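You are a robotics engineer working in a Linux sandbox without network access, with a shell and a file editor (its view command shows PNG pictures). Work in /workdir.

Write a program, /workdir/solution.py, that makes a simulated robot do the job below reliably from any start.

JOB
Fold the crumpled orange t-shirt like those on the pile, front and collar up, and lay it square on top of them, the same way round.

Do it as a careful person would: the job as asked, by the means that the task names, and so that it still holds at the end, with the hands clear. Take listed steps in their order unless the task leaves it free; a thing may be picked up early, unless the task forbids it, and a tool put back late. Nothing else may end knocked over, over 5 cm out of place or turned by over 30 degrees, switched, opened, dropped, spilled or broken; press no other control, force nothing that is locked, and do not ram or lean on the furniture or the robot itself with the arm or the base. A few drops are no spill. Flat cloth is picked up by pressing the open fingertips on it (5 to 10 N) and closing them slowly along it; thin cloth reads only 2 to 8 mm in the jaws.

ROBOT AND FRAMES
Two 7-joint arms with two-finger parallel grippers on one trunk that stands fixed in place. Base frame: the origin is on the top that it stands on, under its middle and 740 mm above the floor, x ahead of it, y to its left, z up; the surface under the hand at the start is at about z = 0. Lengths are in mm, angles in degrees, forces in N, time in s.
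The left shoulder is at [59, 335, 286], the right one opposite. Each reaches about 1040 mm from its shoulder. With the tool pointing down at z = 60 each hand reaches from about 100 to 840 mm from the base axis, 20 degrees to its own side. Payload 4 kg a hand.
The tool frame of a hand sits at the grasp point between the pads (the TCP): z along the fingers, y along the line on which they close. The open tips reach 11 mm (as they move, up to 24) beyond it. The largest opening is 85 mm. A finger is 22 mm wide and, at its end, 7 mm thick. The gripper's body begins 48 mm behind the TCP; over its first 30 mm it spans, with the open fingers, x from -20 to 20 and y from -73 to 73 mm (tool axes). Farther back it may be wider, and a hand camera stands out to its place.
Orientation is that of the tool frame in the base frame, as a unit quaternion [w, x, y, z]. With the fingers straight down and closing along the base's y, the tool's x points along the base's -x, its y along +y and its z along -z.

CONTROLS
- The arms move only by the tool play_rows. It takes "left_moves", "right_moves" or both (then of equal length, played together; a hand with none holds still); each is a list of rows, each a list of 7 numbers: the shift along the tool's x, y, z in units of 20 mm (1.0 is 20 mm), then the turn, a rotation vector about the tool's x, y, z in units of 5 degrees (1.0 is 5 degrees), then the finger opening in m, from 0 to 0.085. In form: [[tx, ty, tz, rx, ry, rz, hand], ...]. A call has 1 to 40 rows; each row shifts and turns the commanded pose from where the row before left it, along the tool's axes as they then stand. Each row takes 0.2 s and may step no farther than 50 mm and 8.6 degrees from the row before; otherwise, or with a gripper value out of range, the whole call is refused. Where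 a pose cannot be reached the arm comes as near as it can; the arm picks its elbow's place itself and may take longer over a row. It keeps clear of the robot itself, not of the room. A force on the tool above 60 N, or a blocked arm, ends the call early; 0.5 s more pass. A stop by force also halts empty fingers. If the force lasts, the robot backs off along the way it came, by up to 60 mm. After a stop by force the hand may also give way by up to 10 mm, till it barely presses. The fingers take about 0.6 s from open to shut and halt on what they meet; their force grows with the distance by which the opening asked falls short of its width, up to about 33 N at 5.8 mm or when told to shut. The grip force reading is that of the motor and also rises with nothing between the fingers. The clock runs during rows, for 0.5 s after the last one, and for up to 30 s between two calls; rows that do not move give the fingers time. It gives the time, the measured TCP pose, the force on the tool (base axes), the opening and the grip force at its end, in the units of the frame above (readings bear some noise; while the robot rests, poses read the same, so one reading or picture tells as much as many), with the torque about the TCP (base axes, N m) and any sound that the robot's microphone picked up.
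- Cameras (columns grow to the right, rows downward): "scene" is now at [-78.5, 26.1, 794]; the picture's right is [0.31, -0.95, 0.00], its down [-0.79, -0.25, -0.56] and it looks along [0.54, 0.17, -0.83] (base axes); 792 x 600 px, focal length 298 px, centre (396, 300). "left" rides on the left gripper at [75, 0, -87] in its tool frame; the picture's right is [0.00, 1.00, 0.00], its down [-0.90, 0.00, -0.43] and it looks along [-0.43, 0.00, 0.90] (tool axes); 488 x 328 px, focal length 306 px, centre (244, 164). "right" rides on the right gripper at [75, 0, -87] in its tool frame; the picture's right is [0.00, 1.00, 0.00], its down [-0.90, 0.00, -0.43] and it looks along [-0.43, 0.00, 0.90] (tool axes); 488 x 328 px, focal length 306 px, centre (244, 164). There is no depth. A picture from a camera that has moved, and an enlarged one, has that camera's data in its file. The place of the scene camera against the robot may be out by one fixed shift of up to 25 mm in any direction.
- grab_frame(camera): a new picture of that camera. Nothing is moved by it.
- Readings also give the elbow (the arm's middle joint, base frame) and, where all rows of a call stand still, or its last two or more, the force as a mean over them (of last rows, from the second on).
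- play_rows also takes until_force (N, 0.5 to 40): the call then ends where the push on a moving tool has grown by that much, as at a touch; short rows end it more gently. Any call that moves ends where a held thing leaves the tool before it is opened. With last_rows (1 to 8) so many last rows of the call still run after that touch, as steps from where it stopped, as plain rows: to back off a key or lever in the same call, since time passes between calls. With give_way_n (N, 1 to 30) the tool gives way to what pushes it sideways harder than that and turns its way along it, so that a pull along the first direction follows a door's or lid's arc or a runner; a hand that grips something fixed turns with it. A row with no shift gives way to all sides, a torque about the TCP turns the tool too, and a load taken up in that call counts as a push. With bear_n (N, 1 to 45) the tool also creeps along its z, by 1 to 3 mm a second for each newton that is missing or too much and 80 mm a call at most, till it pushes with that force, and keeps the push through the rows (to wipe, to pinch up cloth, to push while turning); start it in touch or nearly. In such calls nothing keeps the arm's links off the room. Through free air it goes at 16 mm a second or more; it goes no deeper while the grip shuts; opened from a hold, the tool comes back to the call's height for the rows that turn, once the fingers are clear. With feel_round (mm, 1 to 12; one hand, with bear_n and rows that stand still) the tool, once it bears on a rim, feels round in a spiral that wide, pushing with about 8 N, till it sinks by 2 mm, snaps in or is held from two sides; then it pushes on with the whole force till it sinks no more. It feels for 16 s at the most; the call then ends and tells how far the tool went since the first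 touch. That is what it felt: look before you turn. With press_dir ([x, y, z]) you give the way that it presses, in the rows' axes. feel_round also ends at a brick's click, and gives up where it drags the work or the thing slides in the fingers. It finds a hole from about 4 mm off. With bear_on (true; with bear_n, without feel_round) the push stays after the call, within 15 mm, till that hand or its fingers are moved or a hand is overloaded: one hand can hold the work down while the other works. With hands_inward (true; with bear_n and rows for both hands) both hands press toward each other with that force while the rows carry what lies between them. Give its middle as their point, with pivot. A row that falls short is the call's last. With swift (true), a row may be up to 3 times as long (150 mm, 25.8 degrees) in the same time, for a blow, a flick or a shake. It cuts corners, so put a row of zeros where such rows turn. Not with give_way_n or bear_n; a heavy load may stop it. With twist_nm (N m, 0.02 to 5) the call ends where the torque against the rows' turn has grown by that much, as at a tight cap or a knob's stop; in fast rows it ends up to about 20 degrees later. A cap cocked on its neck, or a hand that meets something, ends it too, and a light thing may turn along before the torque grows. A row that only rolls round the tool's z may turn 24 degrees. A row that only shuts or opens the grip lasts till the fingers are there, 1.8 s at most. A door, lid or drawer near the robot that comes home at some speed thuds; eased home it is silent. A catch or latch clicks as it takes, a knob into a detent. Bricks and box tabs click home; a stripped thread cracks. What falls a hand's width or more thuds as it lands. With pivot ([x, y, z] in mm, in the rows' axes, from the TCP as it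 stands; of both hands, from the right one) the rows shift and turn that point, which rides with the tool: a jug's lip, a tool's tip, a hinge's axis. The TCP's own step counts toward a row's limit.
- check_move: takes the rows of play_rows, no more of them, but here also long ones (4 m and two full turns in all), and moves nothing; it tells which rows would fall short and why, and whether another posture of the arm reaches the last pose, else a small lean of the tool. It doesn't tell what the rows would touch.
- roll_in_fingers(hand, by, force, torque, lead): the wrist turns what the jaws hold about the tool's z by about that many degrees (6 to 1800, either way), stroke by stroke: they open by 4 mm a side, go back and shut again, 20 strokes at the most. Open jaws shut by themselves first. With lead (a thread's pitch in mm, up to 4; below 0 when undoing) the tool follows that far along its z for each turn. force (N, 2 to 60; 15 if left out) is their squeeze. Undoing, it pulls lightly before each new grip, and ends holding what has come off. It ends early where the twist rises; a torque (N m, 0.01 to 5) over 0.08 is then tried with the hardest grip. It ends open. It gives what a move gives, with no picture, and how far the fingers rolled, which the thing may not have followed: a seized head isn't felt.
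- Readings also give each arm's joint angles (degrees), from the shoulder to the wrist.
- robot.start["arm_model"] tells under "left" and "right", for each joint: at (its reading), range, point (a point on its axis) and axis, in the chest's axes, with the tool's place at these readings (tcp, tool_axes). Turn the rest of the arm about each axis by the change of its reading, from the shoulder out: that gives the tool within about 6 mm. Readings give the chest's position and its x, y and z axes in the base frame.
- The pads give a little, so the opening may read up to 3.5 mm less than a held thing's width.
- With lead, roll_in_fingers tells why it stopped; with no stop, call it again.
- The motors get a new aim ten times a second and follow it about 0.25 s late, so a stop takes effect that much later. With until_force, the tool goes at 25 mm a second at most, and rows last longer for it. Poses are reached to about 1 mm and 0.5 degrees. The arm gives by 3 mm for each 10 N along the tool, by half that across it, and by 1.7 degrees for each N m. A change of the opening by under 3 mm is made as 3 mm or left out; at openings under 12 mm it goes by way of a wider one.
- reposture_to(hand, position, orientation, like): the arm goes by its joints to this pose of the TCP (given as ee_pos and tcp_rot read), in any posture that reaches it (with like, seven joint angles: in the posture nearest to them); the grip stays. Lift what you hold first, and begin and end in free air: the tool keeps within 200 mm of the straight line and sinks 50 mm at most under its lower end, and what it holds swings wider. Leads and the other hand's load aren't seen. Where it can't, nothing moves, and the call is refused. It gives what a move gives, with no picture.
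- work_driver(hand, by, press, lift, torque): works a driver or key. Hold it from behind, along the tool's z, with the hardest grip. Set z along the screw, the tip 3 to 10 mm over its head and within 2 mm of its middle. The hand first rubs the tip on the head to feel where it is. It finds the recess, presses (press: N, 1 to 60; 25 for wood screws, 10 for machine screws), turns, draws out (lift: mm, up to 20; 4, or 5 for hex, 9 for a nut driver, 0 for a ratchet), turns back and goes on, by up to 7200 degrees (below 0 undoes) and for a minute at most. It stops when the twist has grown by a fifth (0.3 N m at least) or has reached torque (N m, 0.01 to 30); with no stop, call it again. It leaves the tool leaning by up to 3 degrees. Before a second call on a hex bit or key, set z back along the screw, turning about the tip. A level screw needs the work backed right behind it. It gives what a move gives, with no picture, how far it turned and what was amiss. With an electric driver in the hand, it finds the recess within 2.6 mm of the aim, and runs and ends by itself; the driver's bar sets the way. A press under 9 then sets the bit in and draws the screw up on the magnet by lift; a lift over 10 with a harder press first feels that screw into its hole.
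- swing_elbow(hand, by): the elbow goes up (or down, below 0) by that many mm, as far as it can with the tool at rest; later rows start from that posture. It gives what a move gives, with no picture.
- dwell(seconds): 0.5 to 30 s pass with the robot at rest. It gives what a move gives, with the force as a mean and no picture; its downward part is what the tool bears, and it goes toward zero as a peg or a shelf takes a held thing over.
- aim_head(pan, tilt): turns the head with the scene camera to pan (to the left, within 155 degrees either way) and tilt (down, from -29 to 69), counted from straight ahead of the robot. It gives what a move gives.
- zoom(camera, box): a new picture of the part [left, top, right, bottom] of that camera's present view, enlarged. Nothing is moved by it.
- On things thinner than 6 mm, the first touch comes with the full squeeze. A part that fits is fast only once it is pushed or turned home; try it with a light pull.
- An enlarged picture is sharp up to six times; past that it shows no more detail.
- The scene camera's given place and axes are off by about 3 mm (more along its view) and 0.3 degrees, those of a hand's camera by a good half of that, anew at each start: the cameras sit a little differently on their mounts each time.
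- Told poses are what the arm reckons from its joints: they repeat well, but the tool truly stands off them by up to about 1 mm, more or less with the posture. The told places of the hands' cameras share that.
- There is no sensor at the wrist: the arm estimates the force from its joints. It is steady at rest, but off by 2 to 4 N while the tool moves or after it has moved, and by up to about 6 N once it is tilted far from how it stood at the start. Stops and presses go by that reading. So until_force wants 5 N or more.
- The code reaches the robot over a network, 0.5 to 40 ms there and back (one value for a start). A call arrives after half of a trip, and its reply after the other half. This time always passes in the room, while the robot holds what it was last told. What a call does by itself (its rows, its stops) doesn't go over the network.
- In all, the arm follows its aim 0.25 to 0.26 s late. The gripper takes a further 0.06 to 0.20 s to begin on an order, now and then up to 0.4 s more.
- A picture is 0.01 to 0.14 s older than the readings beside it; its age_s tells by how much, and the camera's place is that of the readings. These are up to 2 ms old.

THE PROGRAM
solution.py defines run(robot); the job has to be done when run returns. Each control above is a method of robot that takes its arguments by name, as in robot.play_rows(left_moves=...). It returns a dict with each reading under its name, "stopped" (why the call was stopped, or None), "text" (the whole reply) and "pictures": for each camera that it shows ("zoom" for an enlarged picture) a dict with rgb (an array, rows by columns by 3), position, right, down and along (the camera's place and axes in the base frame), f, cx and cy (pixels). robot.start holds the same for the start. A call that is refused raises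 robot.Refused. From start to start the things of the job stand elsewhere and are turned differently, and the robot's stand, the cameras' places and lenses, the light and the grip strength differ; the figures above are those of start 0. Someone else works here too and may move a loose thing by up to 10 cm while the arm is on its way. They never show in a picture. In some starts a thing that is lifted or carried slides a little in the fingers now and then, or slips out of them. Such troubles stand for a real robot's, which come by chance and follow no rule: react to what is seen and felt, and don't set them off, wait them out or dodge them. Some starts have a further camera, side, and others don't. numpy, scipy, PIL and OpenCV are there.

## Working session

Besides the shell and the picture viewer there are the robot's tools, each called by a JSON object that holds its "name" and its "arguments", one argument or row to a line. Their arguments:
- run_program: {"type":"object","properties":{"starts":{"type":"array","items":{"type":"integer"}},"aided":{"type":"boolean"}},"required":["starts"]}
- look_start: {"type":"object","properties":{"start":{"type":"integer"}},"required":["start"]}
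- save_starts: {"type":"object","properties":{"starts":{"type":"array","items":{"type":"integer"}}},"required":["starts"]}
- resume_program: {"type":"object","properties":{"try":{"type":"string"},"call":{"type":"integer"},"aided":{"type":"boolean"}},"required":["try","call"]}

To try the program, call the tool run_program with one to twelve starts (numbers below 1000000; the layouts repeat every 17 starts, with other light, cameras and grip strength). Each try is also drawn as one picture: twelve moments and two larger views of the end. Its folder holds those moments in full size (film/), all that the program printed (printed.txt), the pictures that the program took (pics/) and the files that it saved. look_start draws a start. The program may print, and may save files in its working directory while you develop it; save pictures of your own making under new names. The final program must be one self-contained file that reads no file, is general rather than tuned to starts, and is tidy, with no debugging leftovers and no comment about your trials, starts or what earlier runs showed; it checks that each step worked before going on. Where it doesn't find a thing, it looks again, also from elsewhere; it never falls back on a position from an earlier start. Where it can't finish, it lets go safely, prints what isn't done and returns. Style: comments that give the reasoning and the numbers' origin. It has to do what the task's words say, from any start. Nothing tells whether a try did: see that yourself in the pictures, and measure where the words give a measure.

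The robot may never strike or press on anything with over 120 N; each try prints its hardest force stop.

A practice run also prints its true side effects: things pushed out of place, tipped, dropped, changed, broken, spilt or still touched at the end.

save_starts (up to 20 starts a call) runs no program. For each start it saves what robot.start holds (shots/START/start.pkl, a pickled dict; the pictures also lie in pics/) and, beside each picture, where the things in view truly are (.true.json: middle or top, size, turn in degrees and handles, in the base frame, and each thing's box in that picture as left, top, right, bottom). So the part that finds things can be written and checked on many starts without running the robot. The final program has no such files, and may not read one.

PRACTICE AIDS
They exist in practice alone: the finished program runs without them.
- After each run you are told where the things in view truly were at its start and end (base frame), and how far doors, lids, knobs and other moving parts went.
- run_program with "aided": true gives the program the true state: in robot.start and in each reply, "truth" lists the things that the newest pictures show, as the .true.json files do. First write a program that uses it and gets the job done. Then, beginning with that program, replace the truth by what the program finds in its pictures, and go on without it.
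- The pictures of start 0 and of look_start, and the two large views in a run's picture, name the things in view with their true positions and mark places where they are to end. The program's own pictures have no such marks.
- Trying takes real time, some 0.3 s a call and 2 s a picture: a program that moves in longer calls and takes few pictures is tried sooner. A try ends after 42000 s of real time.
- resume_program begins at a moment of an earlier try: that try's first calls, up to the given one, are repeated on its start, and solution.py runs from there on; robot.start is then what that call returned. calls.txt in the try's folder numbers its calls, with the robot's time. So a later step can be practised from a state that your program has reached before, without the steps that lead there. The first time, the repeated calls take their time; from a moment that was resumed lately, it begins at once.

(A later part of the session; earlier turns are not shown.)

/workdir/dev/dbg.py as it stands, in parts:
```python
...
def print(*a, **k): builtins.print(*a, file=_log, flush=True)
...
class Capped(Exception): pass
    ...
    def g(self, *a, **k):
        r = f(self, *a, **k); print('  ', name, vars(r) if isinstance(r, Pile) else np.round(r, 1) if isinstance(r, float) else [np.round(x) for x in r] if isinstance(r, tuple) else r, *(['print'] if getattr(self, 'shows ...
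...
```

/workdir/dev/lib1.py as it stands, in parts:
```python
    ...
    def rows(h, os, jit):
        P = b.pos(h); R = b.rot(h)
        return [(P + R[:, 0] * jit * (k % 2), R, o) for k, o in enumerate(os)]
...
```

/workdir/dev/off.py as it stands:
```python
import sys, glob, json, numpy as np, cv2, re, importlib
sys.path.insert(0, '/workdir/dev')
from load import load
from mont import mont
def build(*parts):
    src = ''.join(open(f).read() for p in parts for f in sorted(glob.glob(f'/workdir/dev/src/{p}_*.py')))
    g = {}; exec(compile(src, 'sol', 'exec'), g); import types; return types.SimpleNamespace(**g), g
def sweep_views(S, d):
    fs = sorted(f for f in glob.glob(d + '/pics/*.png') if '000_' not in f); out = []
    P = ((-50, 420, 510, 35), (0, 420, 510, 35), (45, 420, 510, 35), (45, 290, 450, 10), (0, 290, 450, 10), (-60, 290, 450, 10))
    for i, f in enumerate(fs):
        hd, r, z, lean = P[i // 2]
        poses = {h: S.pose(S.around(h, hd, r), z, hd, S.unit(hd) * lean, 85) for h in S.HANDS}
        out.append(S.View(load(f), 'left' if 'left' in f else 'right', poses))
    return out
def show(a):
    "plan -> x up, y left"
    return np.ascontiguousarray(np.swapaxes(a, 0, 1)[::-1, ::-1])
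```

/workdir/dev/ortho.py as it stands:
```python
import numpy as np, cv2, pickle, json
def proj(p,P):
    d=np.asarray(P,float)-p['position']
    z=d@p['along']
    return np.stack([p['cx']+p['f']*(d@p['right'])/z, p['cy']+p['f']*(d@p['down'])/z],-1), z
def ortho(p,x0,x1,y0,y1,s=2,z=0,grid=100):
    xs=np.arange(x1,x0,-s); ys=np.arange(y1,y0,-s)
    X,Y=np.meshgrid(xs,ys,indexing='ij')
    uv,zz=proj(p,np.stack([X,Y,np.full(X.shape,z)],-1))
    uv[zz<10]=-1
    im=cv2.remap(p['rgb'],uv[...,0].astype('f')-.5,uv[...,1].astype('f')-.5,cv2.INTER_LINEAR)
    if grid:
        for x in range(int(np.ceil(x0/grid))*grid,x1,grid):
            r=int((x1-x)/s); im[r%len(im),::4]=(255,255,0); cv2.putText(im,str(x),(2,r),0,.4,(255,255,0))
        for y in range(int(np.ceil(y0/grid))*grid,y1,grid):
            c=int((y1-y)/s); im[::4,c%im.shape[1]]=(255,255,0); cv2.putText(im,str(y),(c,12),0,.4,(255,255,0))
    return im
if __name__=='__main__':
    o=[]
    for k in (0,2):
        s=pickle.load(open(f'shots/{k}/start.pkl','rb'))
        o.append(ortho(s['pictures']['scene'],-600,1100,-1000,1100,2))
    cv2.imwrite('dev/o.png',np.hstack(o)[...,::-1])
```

View /workdir/dev/m.png

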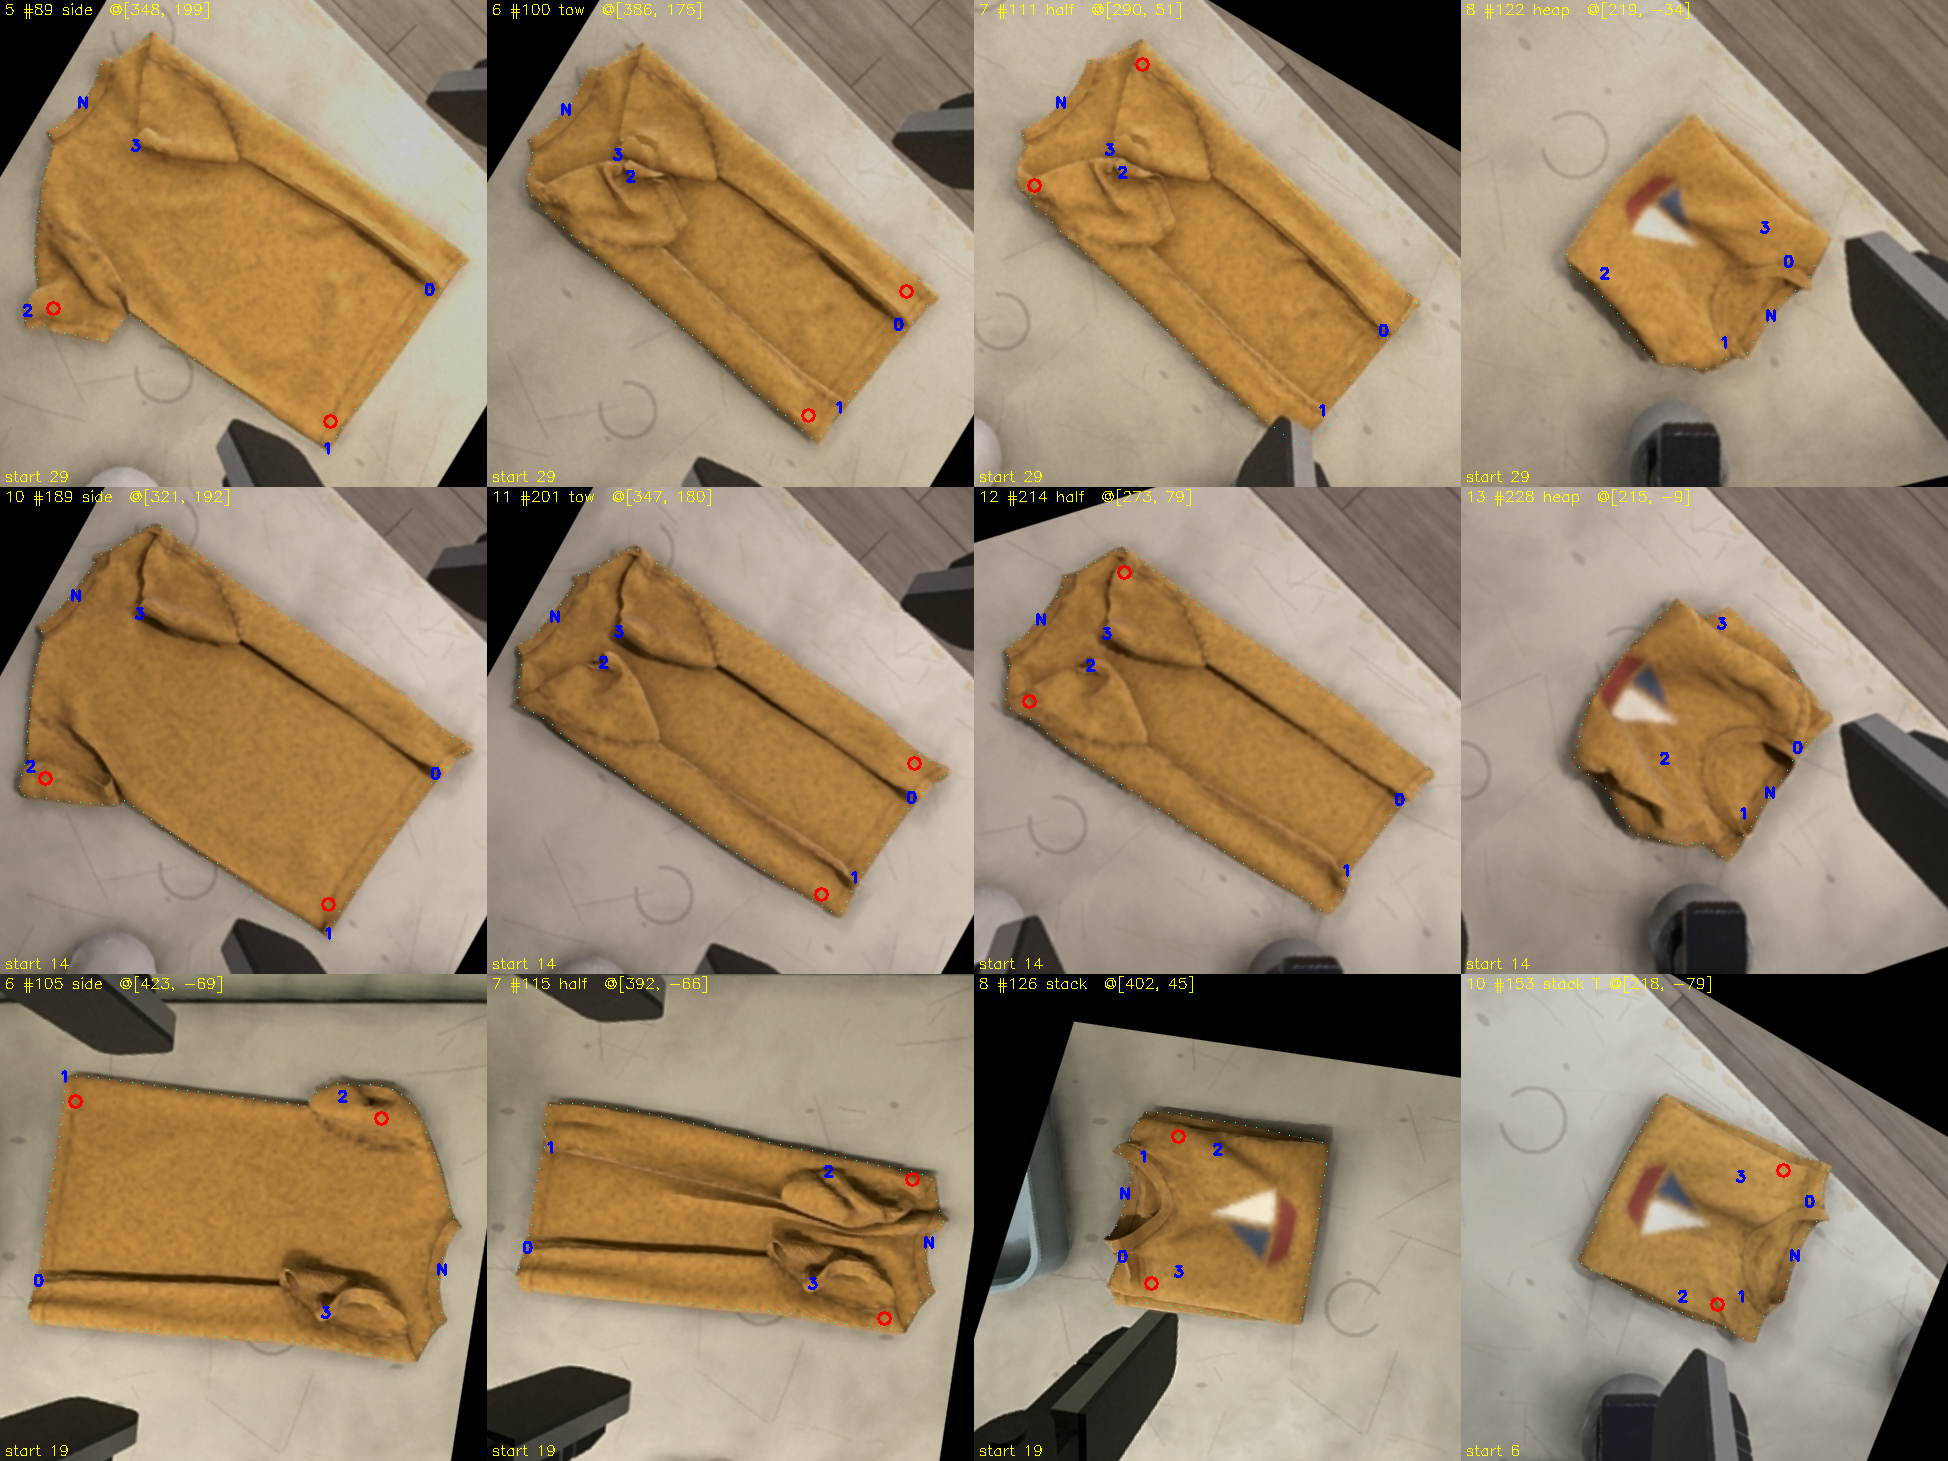

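```bash
cd /workdir; show(){ awk -v a="$2" -v n="$3" '$0 ~ a && !d {f=n; d=1} f>0 {print; f--}' runs/021_start$1/log.txt | grep -v -E "thing|^== step" | sed -E 's/^#([0-9]+) \[[0-9]+s (t=[0-9.]+) cpu[0-9.]+\]/#\1 \2/; s/own .*//' | cut -c1-${4:-230}; }; echo 14; show 14 "do ..half" 13; echo 2; show 2 "do ..stack" 30 260; echo 6; show 6 "do ..stack" 22 300;  echo 5; show 5 "do ..stack" 18 260
```

```text
14
-- do ['half'] t=435.9 rating 2.4
#218 t=442.1 approach24  [319,301,121] F[2,1,0] o38.4 g0 q[22,17,24,130,-14,42,47] | [457,198,120] F[0,1,0] o40.0 g0 q[55,66,20,31,-24,92,-78]
#219 pic left cpu0.0 
   aim left [304. 281.   3. -34.  -7.  -3.  39.] moved 3
#220 pic right cpu0.0 
   aim right [442. 179.   3. -34.  -9.  -1.  39.] moved 2
#221 t=443.5 pinch4  [318,299,26] F[-1,1,6] o38.4 g1 q[14,33,14,136,-30,21,61] | [457,196,27] F[0,0,5] o40.0 g0 q[56,70,20,39,-25,81,-76]
#222 t=445.2 pinch6  [308,282,28] F[1,3,10] o2.0 g23 q[17,32,14,137,-30,21,58] | [446,181,30] F[1,1,5] o5.6 g2 q[56,66,19,48,-24,75,-73]
#223 t=445.9 pinch1  [308,282,27] F[1,3,11] o2.0 g22 q[17,32,14,137,-30,21,58] | [446,181,30] F[0,1,5] o5.6 g2 q[56,66,19,48,-24,75,-73]
#224 t=450.6 lead17  [106,-11,49] F[0,1,1] o2.0 g23 q[86,37,12,114,-18,43,-26] | [256,-109,48] F[1,1,0] o2.0 g23 q[42,33,12,127,-38,37,-32]
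#225 t=452.5 release7  [86,-40,119] F[1,1,2] o16.0 g0 q[91,31,15,106,-16,57,-33] | [237,-140,119] F[0,0,2] o16.0 g0 q[43,20,17,130,-28,46,-39]
#226 t=457.8 look_at23  [441,171,421] F[0,2,0] o85.2 g0 q[41,18,33,67,-13,102,-34] | [279,94,502] F[-1,2,-1] o82.8 g0 q[59,17,-21,54,21,99,-55]
2
-- do ['stack'] t=286.7 rating 3.7
#143 t=292.7 approach22  [341,162,118] F[0,0,-1] o52.0 g0 q[45,18,28,131,-32,32,16] | [500,141,119] F[0,-1,-2] o52.0 g0 q[38,69,-48,36,47,95,-72]
#144 t=294.8 straighten0  [341,162,119] F[-1,-1,0] o52.0 g0 q[23,17,-1,130,-16,29,-2] | [500,140,119] F[1,-1,-2] o52.0 g0 q[38,69,-48,36,47,95,-72]
#145 t=298.4 straighten0  [341,162,119] F[-1,-1,0] o52.0 g0 q[23,17,-1,130,-16,29,-1] | [499,140,119] F[1,1,0] o52.0 g0 q[49,63,0,37,5,88,-58]
#146 pic left cpu0.0 
   aim left [339. 133.   4. 352.   2.  -9.  51.] moved 2
#147 pic right cpu0.0 
   aim right [492. 102.   4. 352.  -1.  -9.  51.] moved 11
#148 t=299.8 pinch4 stopped in row 4 (left hand): the force on the tool passed its limit at 71 N (the readings are from after the stop); the [341,160,43] F[1,0,0] o52.0 g0 q[18,30,-7,134,-21,12,5] | [496,130,41] F[-1,1,-2] o52.0 g0 q[49,65,0,46,5,77,-58]
Trying again: a move ended early: stopped in row 4 (left hand): the force on the tool passed its limit at 71 N (the readings are from after the stop); the commanded pose is now the measured one
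#149 t=300.5 let_go1  [341,160,44] F[1,-1,0] o52.0 g0 q[18,30,-7,134,-21,12,5] | [497,130,42] F[1,0,0] o52.0 g0 q[49,65,0,46,5,77,-58]
#150 t=301.7 let_go3  [341,161,164] F[0,0,1] o52.0 g0 q[25,11,2,126,-13,38,-5] | [499,127,162] F[0,2,-1] o52.0 g0 q[42,59,-5,37,-1,91,-53]
#151 t=303.9 look_at7  [454,223,258] F[0,1,-1] o85.3 g0 q[-15,17,-6,107,-37,64,44] | [375,28,261] F[1,0,0] o85.3 g0 q[51,15,-5,102,17,48,-62]
#152 pic right cpu0.0 
#153 pic left cpu0.1 
#154 pic left cpu0.0 
#155 pic right cpu0.0 
#156 pic right cpu0.0 
   squared [array([406.,  57., 172.]), array([203., 218.]), np.float64(8.0)] print
#157 t=308.3 look_at14  [294,-309,421] F[-1,-1,0] o85.3 g0 q[49,26,-20,68,-12,49,10] | [370,-468,422] F[0,2,0] o84.7 g0 q[15,7,21,84,21,98,-62]
#158 t=310.6 straighten0  [294,-309,421] F[1,0,-1] o85.3 g0 q[59,25,-4,68,-23,51,17] | [370,-468,422] F[0,2,0] o84.7 g0 q[15,7,21,84,21,98,-62]
#159 pic right cpu0.0 
   find_pile {'frame': array([ 251., -529.,  -78.]), 'size': array([186., 222.]), 'top': np.float64(41.79742204520962)}
-- do ['stack'] t=310.6 rating 3.5
#160 t=315.8 approach17  [340,165,120] F[-1,0,0] o51.3 g0 q[36,17,16,130,-25,31,10] | [500,142,121] F[0,-2,0] o51.3 g0 q[48,63,-6,36,10,88,-60]
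#161 pic left cpu0.0 
   aim left [337. 132.   4. 352.   2.  -9.  51.] moved 4
#162 pic right cpu0.0 
   aim right [493. 103.   4. 352.  -1.  -9.  51.] moved 11
6
-- do ['stack'] t=320.8 rating 5.4
#160 t=329.9 approach34  [109,-134,120] F[2,-1,-2] o52.9 g0 q[59,49,-45,84,30,72,96] | [258,-198,117] F[0,-1,-2] o50.3 g0 q[-18,21,-36,135,-10,35,148]
#161 t=332.5 straighten0  [109,-134,120] F[1,-1,-1] o52.9 g0 q[81,40,-4,85,1,66,120] | [258,-198,117] F[0,-1,-2] o50.3 g0 q[-18,21,-36,135,-10,35,148]
#162 t=334.6 straighten0  [109,-133,120] F[1,0,-1] o52.9 g0 q[81,40,-4,86,1,65,120] | [258,-199,116] F[1,0,-1] o50.3 g0 q[7,17,-4,136,-26,39,167]
#163 pic left cpu0.0 
   aim left [126. -93.   4. 156.  -3.  11.  51.] moved 16
#164 pic right cpu0.0 
   aim right [ 269. -163.    4.  156.  -12.   15.   51.] moved 10
#165 t=336.5 pinch4  [116,-122,27] F[1,-1,6] o50.8 g1 q[80,48,-4,92,2,52,120] | [263,-191,28] F[0,0,3] o50.3 g1 q[-3,37,-20,139,-22,15,163]
#166 t=338.2 pinch6  [127,-101,31] F[2,-4,11] o7.1 g17 q[78,46,-4,96,2,50,121] | [272,-170,30] F[0,-3,6] o6.5 g19 q[-2,37,-23,136,-15,16,154]
#167 t=339.0 pinch1  [127,-101,31] F[3,-4,11] o7.1 g18 q[78,46,-4,96,2,49,121] | [272,-170,30] F[0,-3,6] o6.5 g18 q[-2,37,-23,136,-15,16,154]
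#168 t=342.1 lead12  [168,-9,250] F[3,-2,0] o7.1 g16 q[63,18,-7,97,-3,76,135] | [322,-73,249] F[-1,-1,-2] o6.0 g18 q[14,27,-24,91,-8,82,120]
#169 t=349.8 carry33 stopped in row 33 (left hand): the arm was blocked; the commanded pose is now the measured one [756,427,280] F[-6,-4,-1] o6.8 g15 q[-2,49,42,49,-54,82,-10] | [687,336,287] F[9,5,-2] o5.3 g30 q[57,60,22,36,-6,35,-3]
Trying again: a move ended early: stopped in row 33 (left hand): the arm was blocked; the commanded pose is now the measured one
#170 t=351.1 let_go4  [758,428,115] F[-5,-7,0] o6.8 g15 q[0,57,38,65,-62,64,5] | [689,336,117] F[9,6,0] o5.3 g30 q[52,70,13,40,-9,25,1]
#171 t=352.3 let_go1  [761,433,117] F[2,1,0] o38.4 g0 q[0,57,39,65,-62,63,5] | [686,333,109] F[0,-1,1] o39.3 g0 q[52,70,13,40,-9,25,1]
#172 t=354.0 let_go2  [762,434,163] F[1,1,-1] o38.8 g0 q[0,54,40,62,-59,67,1] | [685,334,159] F[0,0,0] o39.3 g0 q[52,67,13,38,-8,31,1]
#173 t=356.5 straighten0  [762,434,163] F[3,1,0] o38.8 g0 q[-17,50,0,61,-25,55,-15] | [685,334,159] F[0,0,0] o39.3 g0 q[52,67,13,38,-8,31,1]
#174 t=360.6 look_at14  [404,109,499] F[3,2,-1] o84.8 g0 q[24,10,-6,60,-4,102,-43] | [294,6,502] F[1,0,-1] o85.2 g0 q[47,8,3,64,-15,99,53]
#175 pic right cpu0.0 
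#176 pic left cpu0.0 
5
-- do ['stack'] t=442.3 rating 9.3
#222 t=448.2 approach22  [80,-81,115] F[0,0,0] o50.0 g0 q[65,41,-30,94,14,64,-72] | [218,-152,118] F[-2,1,3] o51.2 g0 q[36,18,21,139,-42,44,-6]
#223 t=450.3 straighten0  [80,-82,115] F[-2,0,0] o50.0 g0 q[83,37,-1,95,-5,63,-55] | [218,-152,118] F[-2,1,3] o51.2 g0 q[36,18,21,139,-42,44,-6]
#224 pic left cpu0.0 
   aim left [ 92. -50.   4. 333.  -7.  13.  51.] moved 7
#225 pic right cpu0.0 
   aim right [ 229. -113.    4.  333.  -16.   18.   51.] moved 12
#226 t=451.7 pinch4  [82,-78,26] F[-3,1,7] o50.3 g1 q[82,45,-2,99,-5,50,-52] | [223,-143,27] F[0,1,8] o51.7 g1 q[25,36,6,142,-67,28,20]
#227 t=453.4 pinch6  [95,-58,31] F[-4,-4,10] o6.0 g30 q[80,43,-2,103,-5,48,-51] | [235,-121,29] F[-4,-2,4] o6.0 g34 q[29,36,6,138,-64,30,13]
#228 t=456.5 lead12  [141,40,251] F[-1,0,-1] o5.6 g28 q[69,13,-2,104,-3,76,-44] | [283,-32,251] F[0,0,0] o6.0 g33 q[50,19,25,103,-33,78,-40]
#229 t=462.7 carry28  [769,445,290] F[-21,-16,-3] o5.3 g26 q[-8,50,38,46,-59,83,-139] | [685,338,287] F[18,17,1] o5.6 g33 q[64,63,48,38,-38,37,-127]
Trying again: a move ended early: a hand fell short
#230 t=464.0 let_go4  [774,444,114] F[-24,-16,0] o5.3 g26 q[-8,59,32,60,-65,66,-123] | [688,338,118] F[23,20,0] o6.0 g33 q[60,72,39,42,-47,28,-118]
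#231 t=465.2 let_go1  [791,467,118] F[0,2,-2] o39.3 g0 q[-8,59,33,60,-65,62,-124] | [676,334,108] F[-2,3,2] o38.8 g0 q[61,72,39,43,-47,29,-117]
while letting go: a move ended early: a hand fell short
#232 t=466.3 let_go2  [791,467,162] F[1,1,-1] o39.3 g0 q[-8,56,34,57,-63,66,-128] | [676,333,158] F[-2,3,-1] o38.8 g0 q[61,68,41,41,-45,34,-119]
#233 t=468.6 straighten0  [791,467,162] F[0,2,-2] o39.3 g0 q[-21,54,0,56,-33,55,-140] | [676,334,158] F[-2,2,0] o38.8 g0 q[61,68,41,41,-45,34,-119]
```

```bash
cd /workdir; show(){ awk -v a="$2" -v n="$3" '$0 ~ a && !d {f=n; d=1} f>0 {print; f--}' runs/021_start$1/log.txt | grep -v -E "thing|^== step| pic " | sed -E 's/^#([0-9]+) \[[0-9]+s (t=[0-9.]+) cpu[0-9.]+\]/#\1 \2/; s/own .*//' | cut -c1-${4:-230}; }; echo 6; show 6 "^#174" 32 200; echo 2;  show 2 "^#16[3] " 4 200; echo 1; show 1 "do ..hem.*rating 2.0" 14 200; echo 19;  grep -E "push" runs/021_start19/log.txt | cut -c1-200; echo 21; show 21 "do ..hem.*rating 2.1" 12 250; cd dev; python3 steps.py 021_start3 6
```

```text
6
#174 t=360.6 look_at14  [404,109,499] F[3,2,-1] o84.8 g0 q[24,10,-6,60,-4,102,-43] | [294,6,502] F[1,0,-1] o85.2 g0 q[47,8,3,64,-15,99,53]
#177 t=362.8 sweep4  [339,151,341] F[1,-2,0] o84.8 g0 q[23,11,-6,89,-5,90,-40] | [251,-60,339] F[1,0,-1] o85.2 g0 q[40,9,3,95,-19,88,66]
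#178 t=365.5 straighten0  [392,175,451] F[3,1,-2] o84.8 g0 q[24,-11,0,95,0,71,1] | [251,-60,340] F[1,1,-1] o85.2 g0 q[40,9,3,95,-19,88,66]
#179 t=369.5 straighten0  [392,175,451] F[3,1,-1] o84.8 g0 q[24,-11,0,95,0,71,1] | [391,-175,450] F[0,0,-2] o85.2 g0 q[24,-11,0,95,0,71,0]
#180 t=373.1 sweep14  [326,13,519] F[2,-1,-1] o84.8 g0 q[34,-9,-12,86,-4,69,4] | [327,-648,520] F[-2,-3,-1] o85.2 g0 q[-12,-12,28,87,11,69,-10]
#181 t=375.4 straighten0  [326,13,519] F[2,0,-2] o84.8 g0 q[34,-9,-12,86,-5,69,4] | [327,-647,519] F[-1,-2,-1] o85.2 g0 q[-48,-10,2,86,0,68,0]
#184 t=379.1 sweep11  [475,330,519] F[2,0,1] o84.8 g0 q[11,-10,9,86,3,68,-2] | [474,-331,520] F[0,-1,2] o85.2 g0 q[-29,-10,-21,86,-8,69,8]
#187 t=382.3 sweep8  [428,331,311] F[1,1,-1] o84.8 g0 q[10,1,10,106,0,63,1] | [429,-329,310] F[2,0,-1] o85.2 g0 q[-24,3,-26,104,2,63,-2]
Trying again: no free way for the hands
#188 t=383.2 let_go1  [427,331,311] F[1,1,-1] o84.8 g0 q[10,1,10,106,0,63,1] | [429,-329,310] F[2,0,-1] o85.2 g0 q[-24,3,-26,104,2,63,-2]
#189 t=383.9 let_go1  [428,331,312] F[1,-2,-2] o84.8 g0 q[9,7,11,98,-1,73,2] | [430,-329,312] F[0,-1,0] o85.2 g0 q[-22,9,-26,97,4,73,-5]
#190 t=387.1 look_at13  [465,72,419] F[3,0,-1] o84.8 g0 q[20,24,0,59,-19,99,10] | [294,5,502] F[0,0,0] o85.2 g0 q[4,14,-57,63,0,97,42]
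#191 t=390.3 straighten0  [466,72,419] F[2,0,0] o84.8 g0 q[20,24,0,59,-20,99,10] | [294,5,502] F[0,0,-2] o85.2 g0 q[41,8,-5,65,-13,98,52]
#194 t=391.7 sweep4  [340,156,340] F[3,0,0] o84.8 g0 q[13,10,1,95,-20,89,23] | [250,-60,340] F[0,0,0] o85.2 g0 q[37,9,0,94,-18,88,65]
#195 t=394.3 straighten0  [392,176,450] F[2,1,-2] o84.8 g0 q[23,-10,-1,95,-1,71,1] | [251,-60,341] F[0,-1,-1] o85.2 g0 q[38,9,0,94,-18,88,65]
#196 t=398.2 straighten0  [392,176,450] F[2,1,-2] o84.8 g0 q[23,-10,-1,95,-1,71,1] | [392,-176,450] F[0,-1,0] o85.2 g0 q[24,-11,-1,95,0,71,1]
#197 t=401.7 sweep14  [325,13,519] F[4,1,-1] o84.8 g0 q[33,-10,-13,86,-4,68,4] | [324,-648,517] F[0,0,-1] o85.2 g0 q[-13,-12,28,87,11,69,-9]
#198 t=404.3 straighten0  [325,13,519] F[5,2,0] o84.8 g0 q[33,-10,-13,86,-4,68,4] | [325,-648,518] F[0,0,-1] o85.2 g0 q[-50,-10,1,86,0,68,1]
#201 t=407.8 sweep11  [474,329,517] F[3,0,-2] o84.8 g0 q[10,-10,8,87,2,68,-2] | [473,-331,520] F[2,-1,0] o85.2 g0 q[-32,-10,-23,86,-10,69,9]
2
#163 t=317.2 pinch4  [341,159,42] F[-4,-3,47] o53.7 g5 q[30,30,5,134,-40,13,21] | [497,132,25] F[0,-1,1] o51.7 g1 q[47,67,-5,46,10,75,-61]
Trying again: a move ended early: a hand fell short
#164 t=317.9 let_go1  [341,159,42] F[-4,-2,47] o54.1 g5 q[30,30,5,134,-40,13,21] | [497,132,25] F[0,-1,1] o51.7 g1 q[47,67,-5,46,10,75,-61]
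#165 t=320.2 let_go5  [342,163,146] F[-1,0,-1] o51.3 g0 q[58,16,34,125,-14,40,-6] | [500,121,158] F[0,0,1] o51.3 g0 q[23,49,-24,68,-7,58,-42]
1
-- do ['hem'] t=345.2 rating 2.0
#162 t=356.2 approach25  [180,68,132] F[1,0,0] o39.3 g0 q[132,39,80,126,-32,53,-64] | [400,204,120] F[0,4,-2] o38.7 g0 q[69,54,30,59,-28,72,-8]
#163 t=358.3 straighten0  [180,68,132] F[2,0,0] o39.3 g0 q[132,39,80,126,-32,53,-64] | [401,204,120] F[2,1,-1] o38.7 g0 q[56,53,0,58,-2,68,-22]
   aim left [171.  82.   2. 393.  11.   9.  39.] moved 0
   aim right [390. 220.   2. 393.  -1.   2.  39.] moved 1
#166 t=360.3 pinch4  [178,62,26] F[1,1,0] o39.3 g0 q[113,44,49,131,-40,29,-69] | [401,204,25] F[0,1,2] o38.7 g0 q[57,59,0,63,-2,57,-22]
#167 t=362.2 pinch7  [167,77,27] F[2,-1,7] o2.9 g22 q[114,42,48,134,-41,27,-68] | [392,220,26] F[1,0,5] o3.2 g20 q[58,60,0,60,-2,58,-23]
#168 t=362.9 pinch1  [167,77,27] F[2,-1,7] o2.9 g23 q[114,42,48,134,-41,27,-68] | [392,220,26] F[1,0,4] o3.2 g20 q[58,60,0,60,-2,58,-23]
#169 t=367.6 carry20  [393,485,449] F[-1,1,-1] o2.9 g23 q[114,-24,93,74,40,114,19] | [602,350,434] F[-1,4,3] o3.2 g20 q[60,46,18,40,-9,39,-79]
#170 t=368.9 stretch4  [376,494,449] F[2,2,-1] o2.9 g23 q[108,-18,98,77,35,109,26] | [618,341,433] F[-2,2,2] o3.2 g20 q[58,46,17,39,-10,40,-77]
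#171 t=374.1 lead20  [182,160,59] F[1,0,0] o2.9 g23 q[175,-65,96,137,60,67,-94] | [430,5,50] F[2,4,1] o2.9 g20 q[48,43,10,95,-10,43,-62]
Trying again: a move ended early: a hand fell short
19
#136 [2393s t=274.3 cpu0.0] push4  [276,-42,261] F[-1,0,1] o85.2 g0 q[62,19,3,92,-1,69,91] | [-26,-564,26] F[-1,1,0] o84.8 g0 q[-129,40,-1,126,-22,37,-30]
#137 [2398s t=277.3 cpu0.0] push12  [276,-42,261] F[-1,0,1] o85.2 g0 q[62,19,3,92,-1,69,91] | [117,-556,26] F[-3,0,2] o85.6 g1 q[-115,39,-14,139,-39,20,-36]
#138 [2399s t=278.2 cpu0.0] push2  [276,-42,261] F[-1,0,1] o85.2 g0 q[62,19,3,92,-1,69,91] | [95,-558,25] F[0,1,1] o84.8 g0 q[-117,38,-11,138,-36,23,-35]
#139 [2400s t=279.3 cpu0.0] push2  [276,-42,261] F[-1,0,1] o85.2 g0 q[62,19,3,92,-1,69,91] | [96,-558,105] F[-1,1,1] o84.8 g0 q[-113,23,-6,135,-28,41,-46]
#169 [2793s t=321.7 cpu0.0] push4  [174,-85,261] F[1,-1,2] o85.2 g0 q[79,19,6,92,-2,69,3] | [387,-498,20] F[-1,0,1] o85.2 g0 q[-17,48,1,101,14,54,19]
#170 [2832s t=324.6 cpu0.0] push12  [174,-85,261] F[1,-1,2] o85.2 g0 q[79,19,6,92,-2,69,3] | [250,-526,20] F[-1,1,3] o85.2 g1 q[-24,40,6,124,20,36,22]
#171 [2838s t=325.6 cpu0.0] push2  [174,-85,261] F[2,-1,2] o85.2 g0 q[79,19,6,92,-2,69,3] | [272,-520,20] F[-2,1,1] o85.2 g0 q[-23,42,5,121,19,39,22]
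#172 [2839s t=326.7 cpu0.0] push2  [174,-86,260] F[1,-1,1] o85.2 g0 q[79,19,6,92,-2,69,3] | [271,-521,106] F[0,2,1] o85.2 g0 q[-24,29,3,118,17,53,26]
21
-- do ['hem'] t=213.5 rating 2.1
#99 t=216.1 approach9  [478,349,120] F[1,0,0] o39.7 g0 q[-4,29,-2,106,2,46,111] | [380,92,120] F[0,1,0] o39.7 g0 q[39,42,-21,83,15,57,6]
#100 t=217.8 straighten0  [478,349,120] F[1,0,0] o39.7 g0 q[-4,29,-2,106,2,46,111] | [380,94,120] F[0,0,-1] o39.7 g0 q[51,40,-2,84,-1,56,18]
   aim left [459. 356.   2. 249.  -2.   1.  39.] moved -1
   aim right [359.  98.   2. 429.  -2.   1.  39.] moved 0
#103 t=219.2 pinch4  [477,349,25] F[0,1,1] o39.7 g0 q[-3,40,-2,110,4,32,109] | [378,90,25] F[1,1,1] o39.7 g0 q[51,49,-2,88,0,44,17]
#104 t=221.1 pinch7  [461,355,26] F[2,0,6] o3.2 g22 q[-4,39,-2,114,5,29,109] | [362,98,26] F[1,0,6] o8.3 g4 q[52,48,-2,89,-1,43,16]
#105 t=221.8 pinch1  [461,355,26] F[2,0,6] o3.2 g21 q[-4,39,-2,114,5,29,109] | [362,98,26] F[1,-1,7] o8.3 g4 q[52,48,-2,89,-1,43,16]
```

View /workdir/dev/m.png

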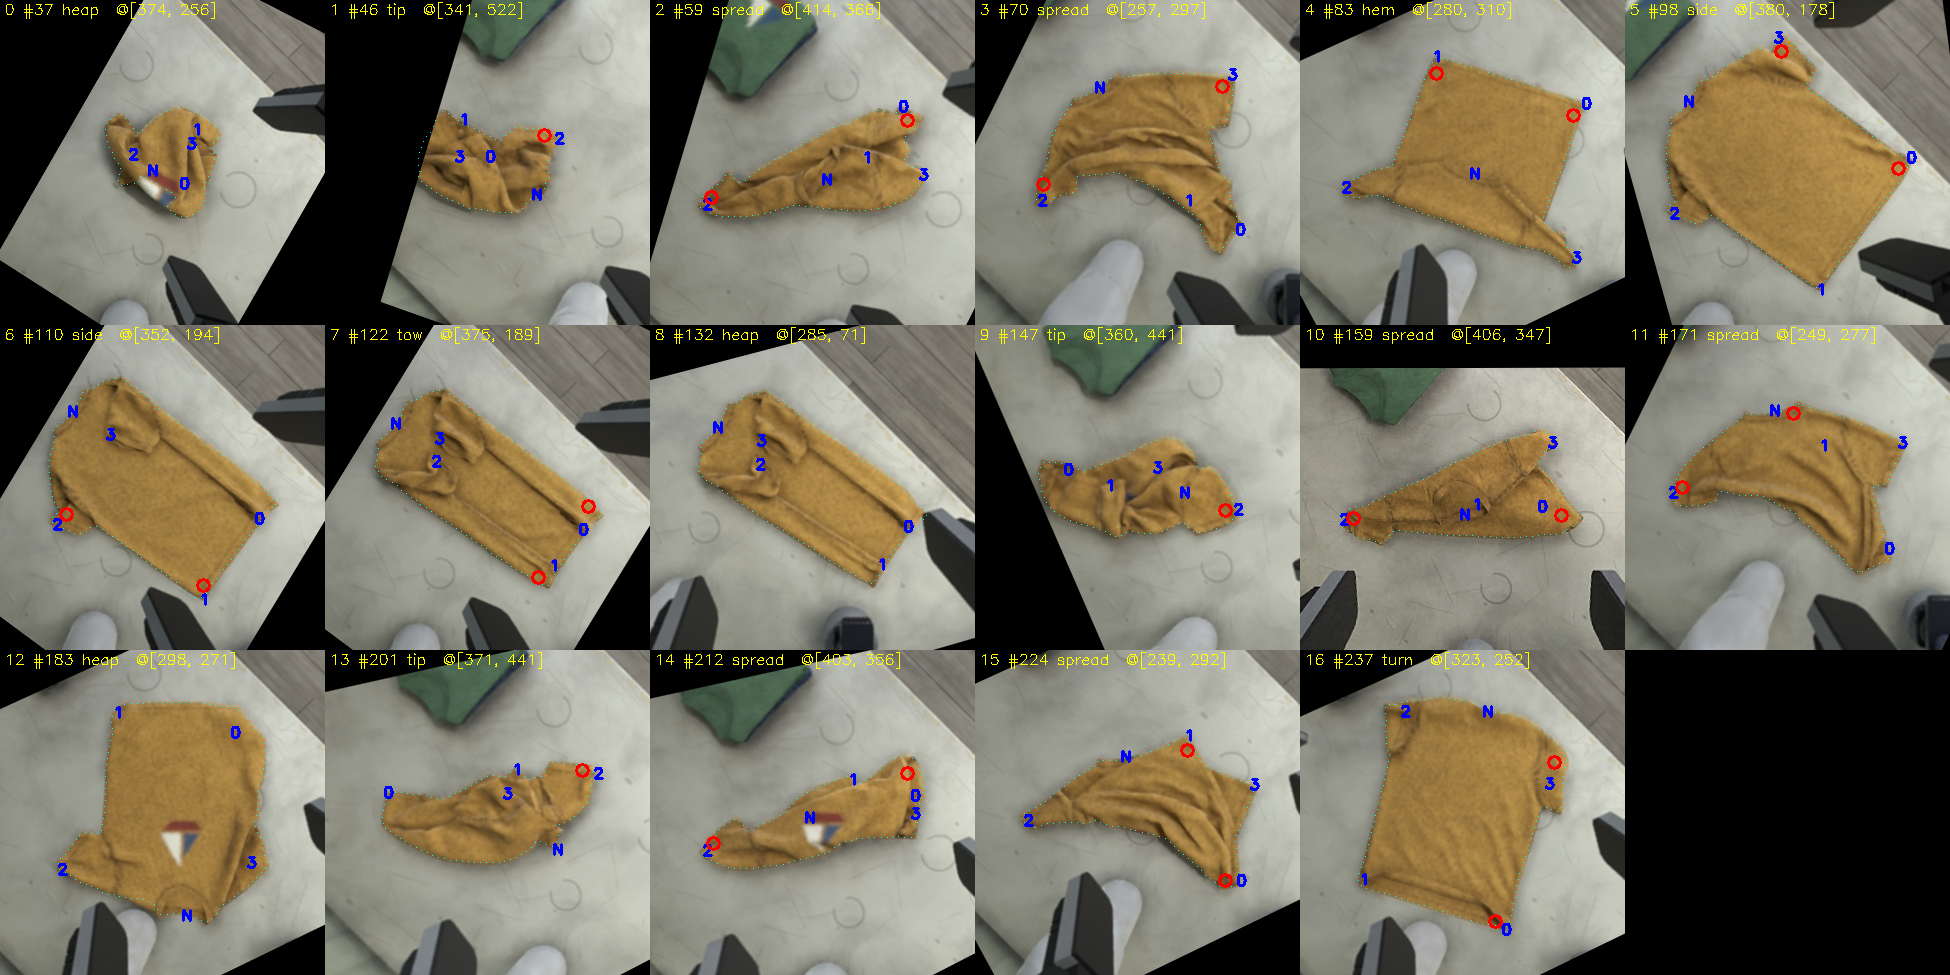

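```bash
cd /workdir; cat > /tmp/g.py <<'EOF'
import re,glob
n=0; rows=[]
for f in sorted(glob.glob('runs/021_start*/log.txt')):
    L=[l for l in open(f) if re.match(r'#\d+ \[',l)]
    name=None
    for i,l in enumerate(L[:-1]):
        if re.search(r'\] pinch',l) and not re.search(r'\] pinch',L[i+1]):
            og=lambda s:[(float(a),int(b)) for a,b in re.findall(r' o([\d.]+) g(\d+)',s)]
            for h in (0,1):
                a=og(l); b=og(L[i+1]); p=og(L[i-1])
                if len(a)<2 or len(b)<2 or a[h][0]>30: continue
                n+=1
                if a[h][1]<15 or b[h][1]<12: print(f[9:16],l.split()[0],h,p[h],a[h],b[h],re.search(r'\] (\w+)',L[i-1])[1],re.search(r'\] (\w+ \S*)',L[i+1])[1])
                rows.append(a[h])
print(n); import numpy as np; r=np.array(rows); print(np.percentile(r[:,0],[0,5,25,50,75,95,100]),np.percentile(r[:,1],[0,5,25,50,75,95,100]))
EOF
python3 /tmp/g.py; grep -A3 "^#105 " runs/021_start21/log.txt | cut -c1-330
```

```text
start0/ #78 0 (4.3, 3) (4.3, 4) (2.5, 33) pinch7 carry18 
start0/ #78 1 (4.7, 4) (4.7, 4) (2.9, 32) pinch7 carry18 
start0/ #121 0 (4.7, 5) (4.7, 5) (4.7, 4) pinch7 carry16 
start0/ #135 1 (4.3, 4) (4.3, 4) (2.5, 32) pinch7 carry18 
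start0/ #159 1 (4.3, 6) (4.3, 6) (4.3, 5) pinch7 lead14 
start0/ #171 0 (6.1, 6) (6.1, 5) (5.8, 4) pinch6 lead6 
start0/ #182 0 (4.7, 4) (4.7, 3) (2.2, 32) pinch6 lead17 
start0/ #196 0 (7.6, 7) (7.6, 7) (6.8, 4) pinch8 carry17 
start0/ #207 0 (5.8, 4) (5.8, 5) (3.6, 33) pinch7 carry17 
start0/ #221 1 (5.0, 4) (5.0, 4) (5.0, 4) pinch7 carry15 
start0/ #234 0 (4.7, 4) (4.7, 5) (4.7, 4) pinch7 carry16 
start0/ #248 0 (4.7, 4) (4.7, 4) (2.9, 33) pinch7 carry16 
start0/ #263 0 (3.6, 4) (3.6, 3) (2.5, 33) pinch7 carry17 
start1/ #94 1 (7.2, 4) (7.2, 3) (3.2, 23) pinch7 carry19 
start1/ #121 0 (7.5, 4) (7.5, 4) (7.5, 4) pinch7 lead11 
start1/ #232 1 (7.2, 3) (7.2, 2) (3.2, 23) pinch7 carry19 
start11 #113 0 (7.6, 7) (7.6, 7) (6.7, 5) pinch7 carry12 
start11 #127 0 (5.6, 4) (5.6, 4) (3.1, 34) pinch7 carry16 
start11 #141 0 (5.9, 3) (5.9, 3) (3.6, 34) pinch7 carry13 
start11 #166 1 (4.5, 5) (4.5, 4) (4.5, 5) pinch7 lead10 
start11 #178 1 (7.3, 4) (7.3, 4) (3.6, 33) pinch7 lead6 
start14 #61 0 (8.8, 6) (8.8, 5) (7.6, 3) pinch8 carry12 
start14 #73 0 (6.0, 2) (6.0, 2) (2.8, 23) pinch7 carry14 
start14 #86 1 (7.6, 6) (7.6, 6) (6.0, 3) pinch7 carry17 
start14 #170 0 (6.0, 4) (6.0, 4) (2.4, 23) pinch7 carry18 
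start14 #170 1 (6.0, 3) (6.0, 3) (2.4, 23) pinch7 carry18 
start14 #184 0 (6.4, 3) (6.4, 3) (4.0, 23) pinch7 lead7 
start14 #208 0 (6.0, 3) (6.0, 3) (3.2, 23) pinch6 lead6 
start14 #208 1 (6.4, 4) (6.4, 4) (6.0, 4) pinch6 lead6 
start14 #223 1 (5.6, 2) (5.6, 2) (2.0, 23) pinch6 lead17 
start19 #37 0 (8.4, 9) (8.4, 9) (7.2, 5) pinch8 carry17 
start19 #61 1 (5.6, 4) (5.6, 4) (3.6, 33) pinch7 carry14 
start19 #73 1 (3.2, 13) (3.2, 12) (3.2, 13) pinch7 carry18 
start19 #86 0 (6.4, 4) (6.4, 4) (2.8, 33) pinch7 carry18 
start19 #86 1 (6.4, 4) (6.4, 4) (2.8, 33) pinch7 carry18 
start19 #100 0 (4.8, 4) (4.8, 4) (3.2, 32) pinch7 lead8 
start19 #100 1 (6.4, 6) (6.4, 7) (6.4, 7) pinch7 lead8 
start19 #122 0 (6.0, 3) (6.0, 4) (3.2, 32) pinch6 lead17 
start19 #122 1 (5.6, 4) (5.6, 5) (3.2, 32) pinch6 lead17 
start2/ #49 1 (5.1, 3) (5.1, 4) (3.1, 21) pinch7 carry14 
start2/ #61 0 (6.8, 5) (6.8, 5) (6.1, 3) pinch7 carry14 
start2/ #61 1 (6.1, 2) (6.1, 3) (3.7, 21) pinch7 carry14 
start2/ #86 0 (5.1, 2) (5.1, 2) (2.7, 20) pinch7 carry18 
start2/ #86 1 (4.1, 6) (4.1, 6) (3.7, 5) pinch7 carry18 
start2/ #100 1 (6.8, 4) (6.8, 4) (6.8, 4) pinch7 lead9 
start2/ #112 1 (4.4, 7) (4.4, 7) (4.1, 5) pinch7 lead8 
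start2/ #123 0 (5.4, 3) (5.4, 2) (3.1, 21) pinch6 lead17 
start2/ #123 1 (6.1, 4) (6.1, 4) (3.1, 21) pinch6 lead17 
start2/ #199 1 (7.1, 2) (7.1, 4) (3.7, 21) pinch8 carry12 
start2/ #210 1 (3.7, 7) (3.7, 8) (3.1, 6) pinch7 carry15 
start2/ #222 1 (4.8, 3) (4.8, 3) (2.7, 21) pinch7 carry14 
start2/ #233 0 (6.1, 2) (6.1, 2) (2.7, 21) pinch7 carry19 
start21 #105 1 (8.3, 4) (8.3, 4) (0.0, 6) pinch7 carry17 stopped
start21 #119 0 (6.7, 13) (6.7, 12) (4.8, 24) pinch8 carry17 
start21 #206 0 (8.3, 6) (8.3, 6) (7.7, 4) pinch8 carry13 
start29 #84 0 (6.5, 7) (6.5, 7) (6.5, 7) pinch7 lead10 
start29 #107 1 (2.9, 10) (2.9, 10) (2.4, 9) pinch6 lead6 
start29 #134 0 (7.9, 6) (7.9, 6) (4.8, 38) pinch8 carry17 
start29 #146 0 (2.4, 13) (2.4, 13) (2.4, 13) pinch7 carry15 
start29 #188 1 (5.2, 5) (5.2, 5) (4.8, 4) pinch7 carry17 
start29 #201 1 (5.5, 4) (5.5, 4) (2.4, 39) pinch7 carry16 
start29 #231 0 (7.6, 14) (7.6, 14) (7.2, 11) pinch8 carry16 
start29 #272 1 (3.6, 14) (3.6, 14) (3.1, 15) pinch7 carry20 
start3/ #77 0 (4.8, 4) (4.8, 4) (3.1, 30) pinch7 carry17 
start3/ #91 0 (5.1, 2) (5.1, 3) (2.4, 30) pinch7 carry17 
start3/ #106 0 (4.8, 2) (4.8, 3) (2.4, 30) pinch7 lead10 
start3/ #117 0 (4.8, 3) (4.8, 3) (4.8, 4) pinch7 lead10 
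start3/ #117 1 (4.4, 4) (4.4, 4) (2.7, 30) pinch7 lead10 
start3/ #141 0 (6.8, 5) (6.8, 4) (6.5, 4) pinch8 carry16 
start3/ #165 1 (6.1, 4) (6.1, 4) (2.7, 30) pinch7 carry15 
start3/ #177 0 (4.8, 4) (4.8, 4) (3.1, 30) pinch7 carry16 
start3/ #195 0 (6.1, 3) (6.1, 4) (3.7, 30) pinch8 carry13 
start3/ #231 0 (5.1, 3) (5.1, 3) (4.8, 3) pinch7 carry16 
start3/ #251 0 (4.8, 4) (4.8, 3) (4.8, 4) pinch7 carry17 
start5/ #195 0 (7.1, 4) (7.1, 5) (4.1, 41) pinch6 lead6 
start5/ #260 0 (8.0, 4) (8.0, 4) (1.5, 27) pinch8 carry17 
start6/ #37 0 (8.0, 11) (8.0, 10) (6.8, 7) pinch8 carry12 
start6/ #48 0 (4.4, 4) (4.4, 3) (2.7, 30) pinch7 carry14 
start6/ #83 0 (5.6, 5) (5.6, 6) (3.2, 30) pinch7 carry20 
start6/ #83 1 (4.1, 4) (4.1, 4) (2.4, 30) pinch7 carry20 
start6/ #99 1 (4.4, 3) (4.4, 4) (3.2, 29) pinch7 carry17 
start6/ #114 0 (4.8, 3) (4.8, 4) (4.8, 4) pinch7 lead8 
start6/ #114 1 (3.2, 13) (3.2, 13) (3.2, 13) pinch7 lead8 
start6/ #126 0 (4.8, 4) (4.8, 3) (4.8, 5) pinch7 lead8 
290
[ 1.9  2.4  2.8  3.2  4.8  7.6 10.9] [ 2.    3.    7.   23.   33.   41.55 42.  ]
#105 [1971s t=221.8 cpu0.0] pinch1  [461,355,26] F[2,0,6] o3.2 g21 q[-4,39,-2,114,5,29,109] | [362,98,26] F[1,-1,7] o8.3 g4 q[52,48,-2,89,-1,43,16]
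#106 [2044s t=225.9 cpu0.0] carry17 stopped in row 17 (right hand): the held thing left the tool; the commanded pose is now the measured one [373,460,446] F[2,0,-1] o3.2 g21 q[-2,6,7,77,16,102,48] | [577,285,440] F[2,1,0] o0.0 g6 q[41,44,-18,35,8,59,91]
Trying again: a move ended early: stopped in row 17 (right hand): the held thing left the tool; the commanded pose is now the measured one
#107 [2107s t=228.8 cpu0.0] let_go8  [373,460,118] F[2,-1,0] o3.2 g21 q[-2,25,7,120,20,43,30] | [577,285,439] F[1,1,1] o0.0 g6 q[41,44,-18,35,8,59,91]
```

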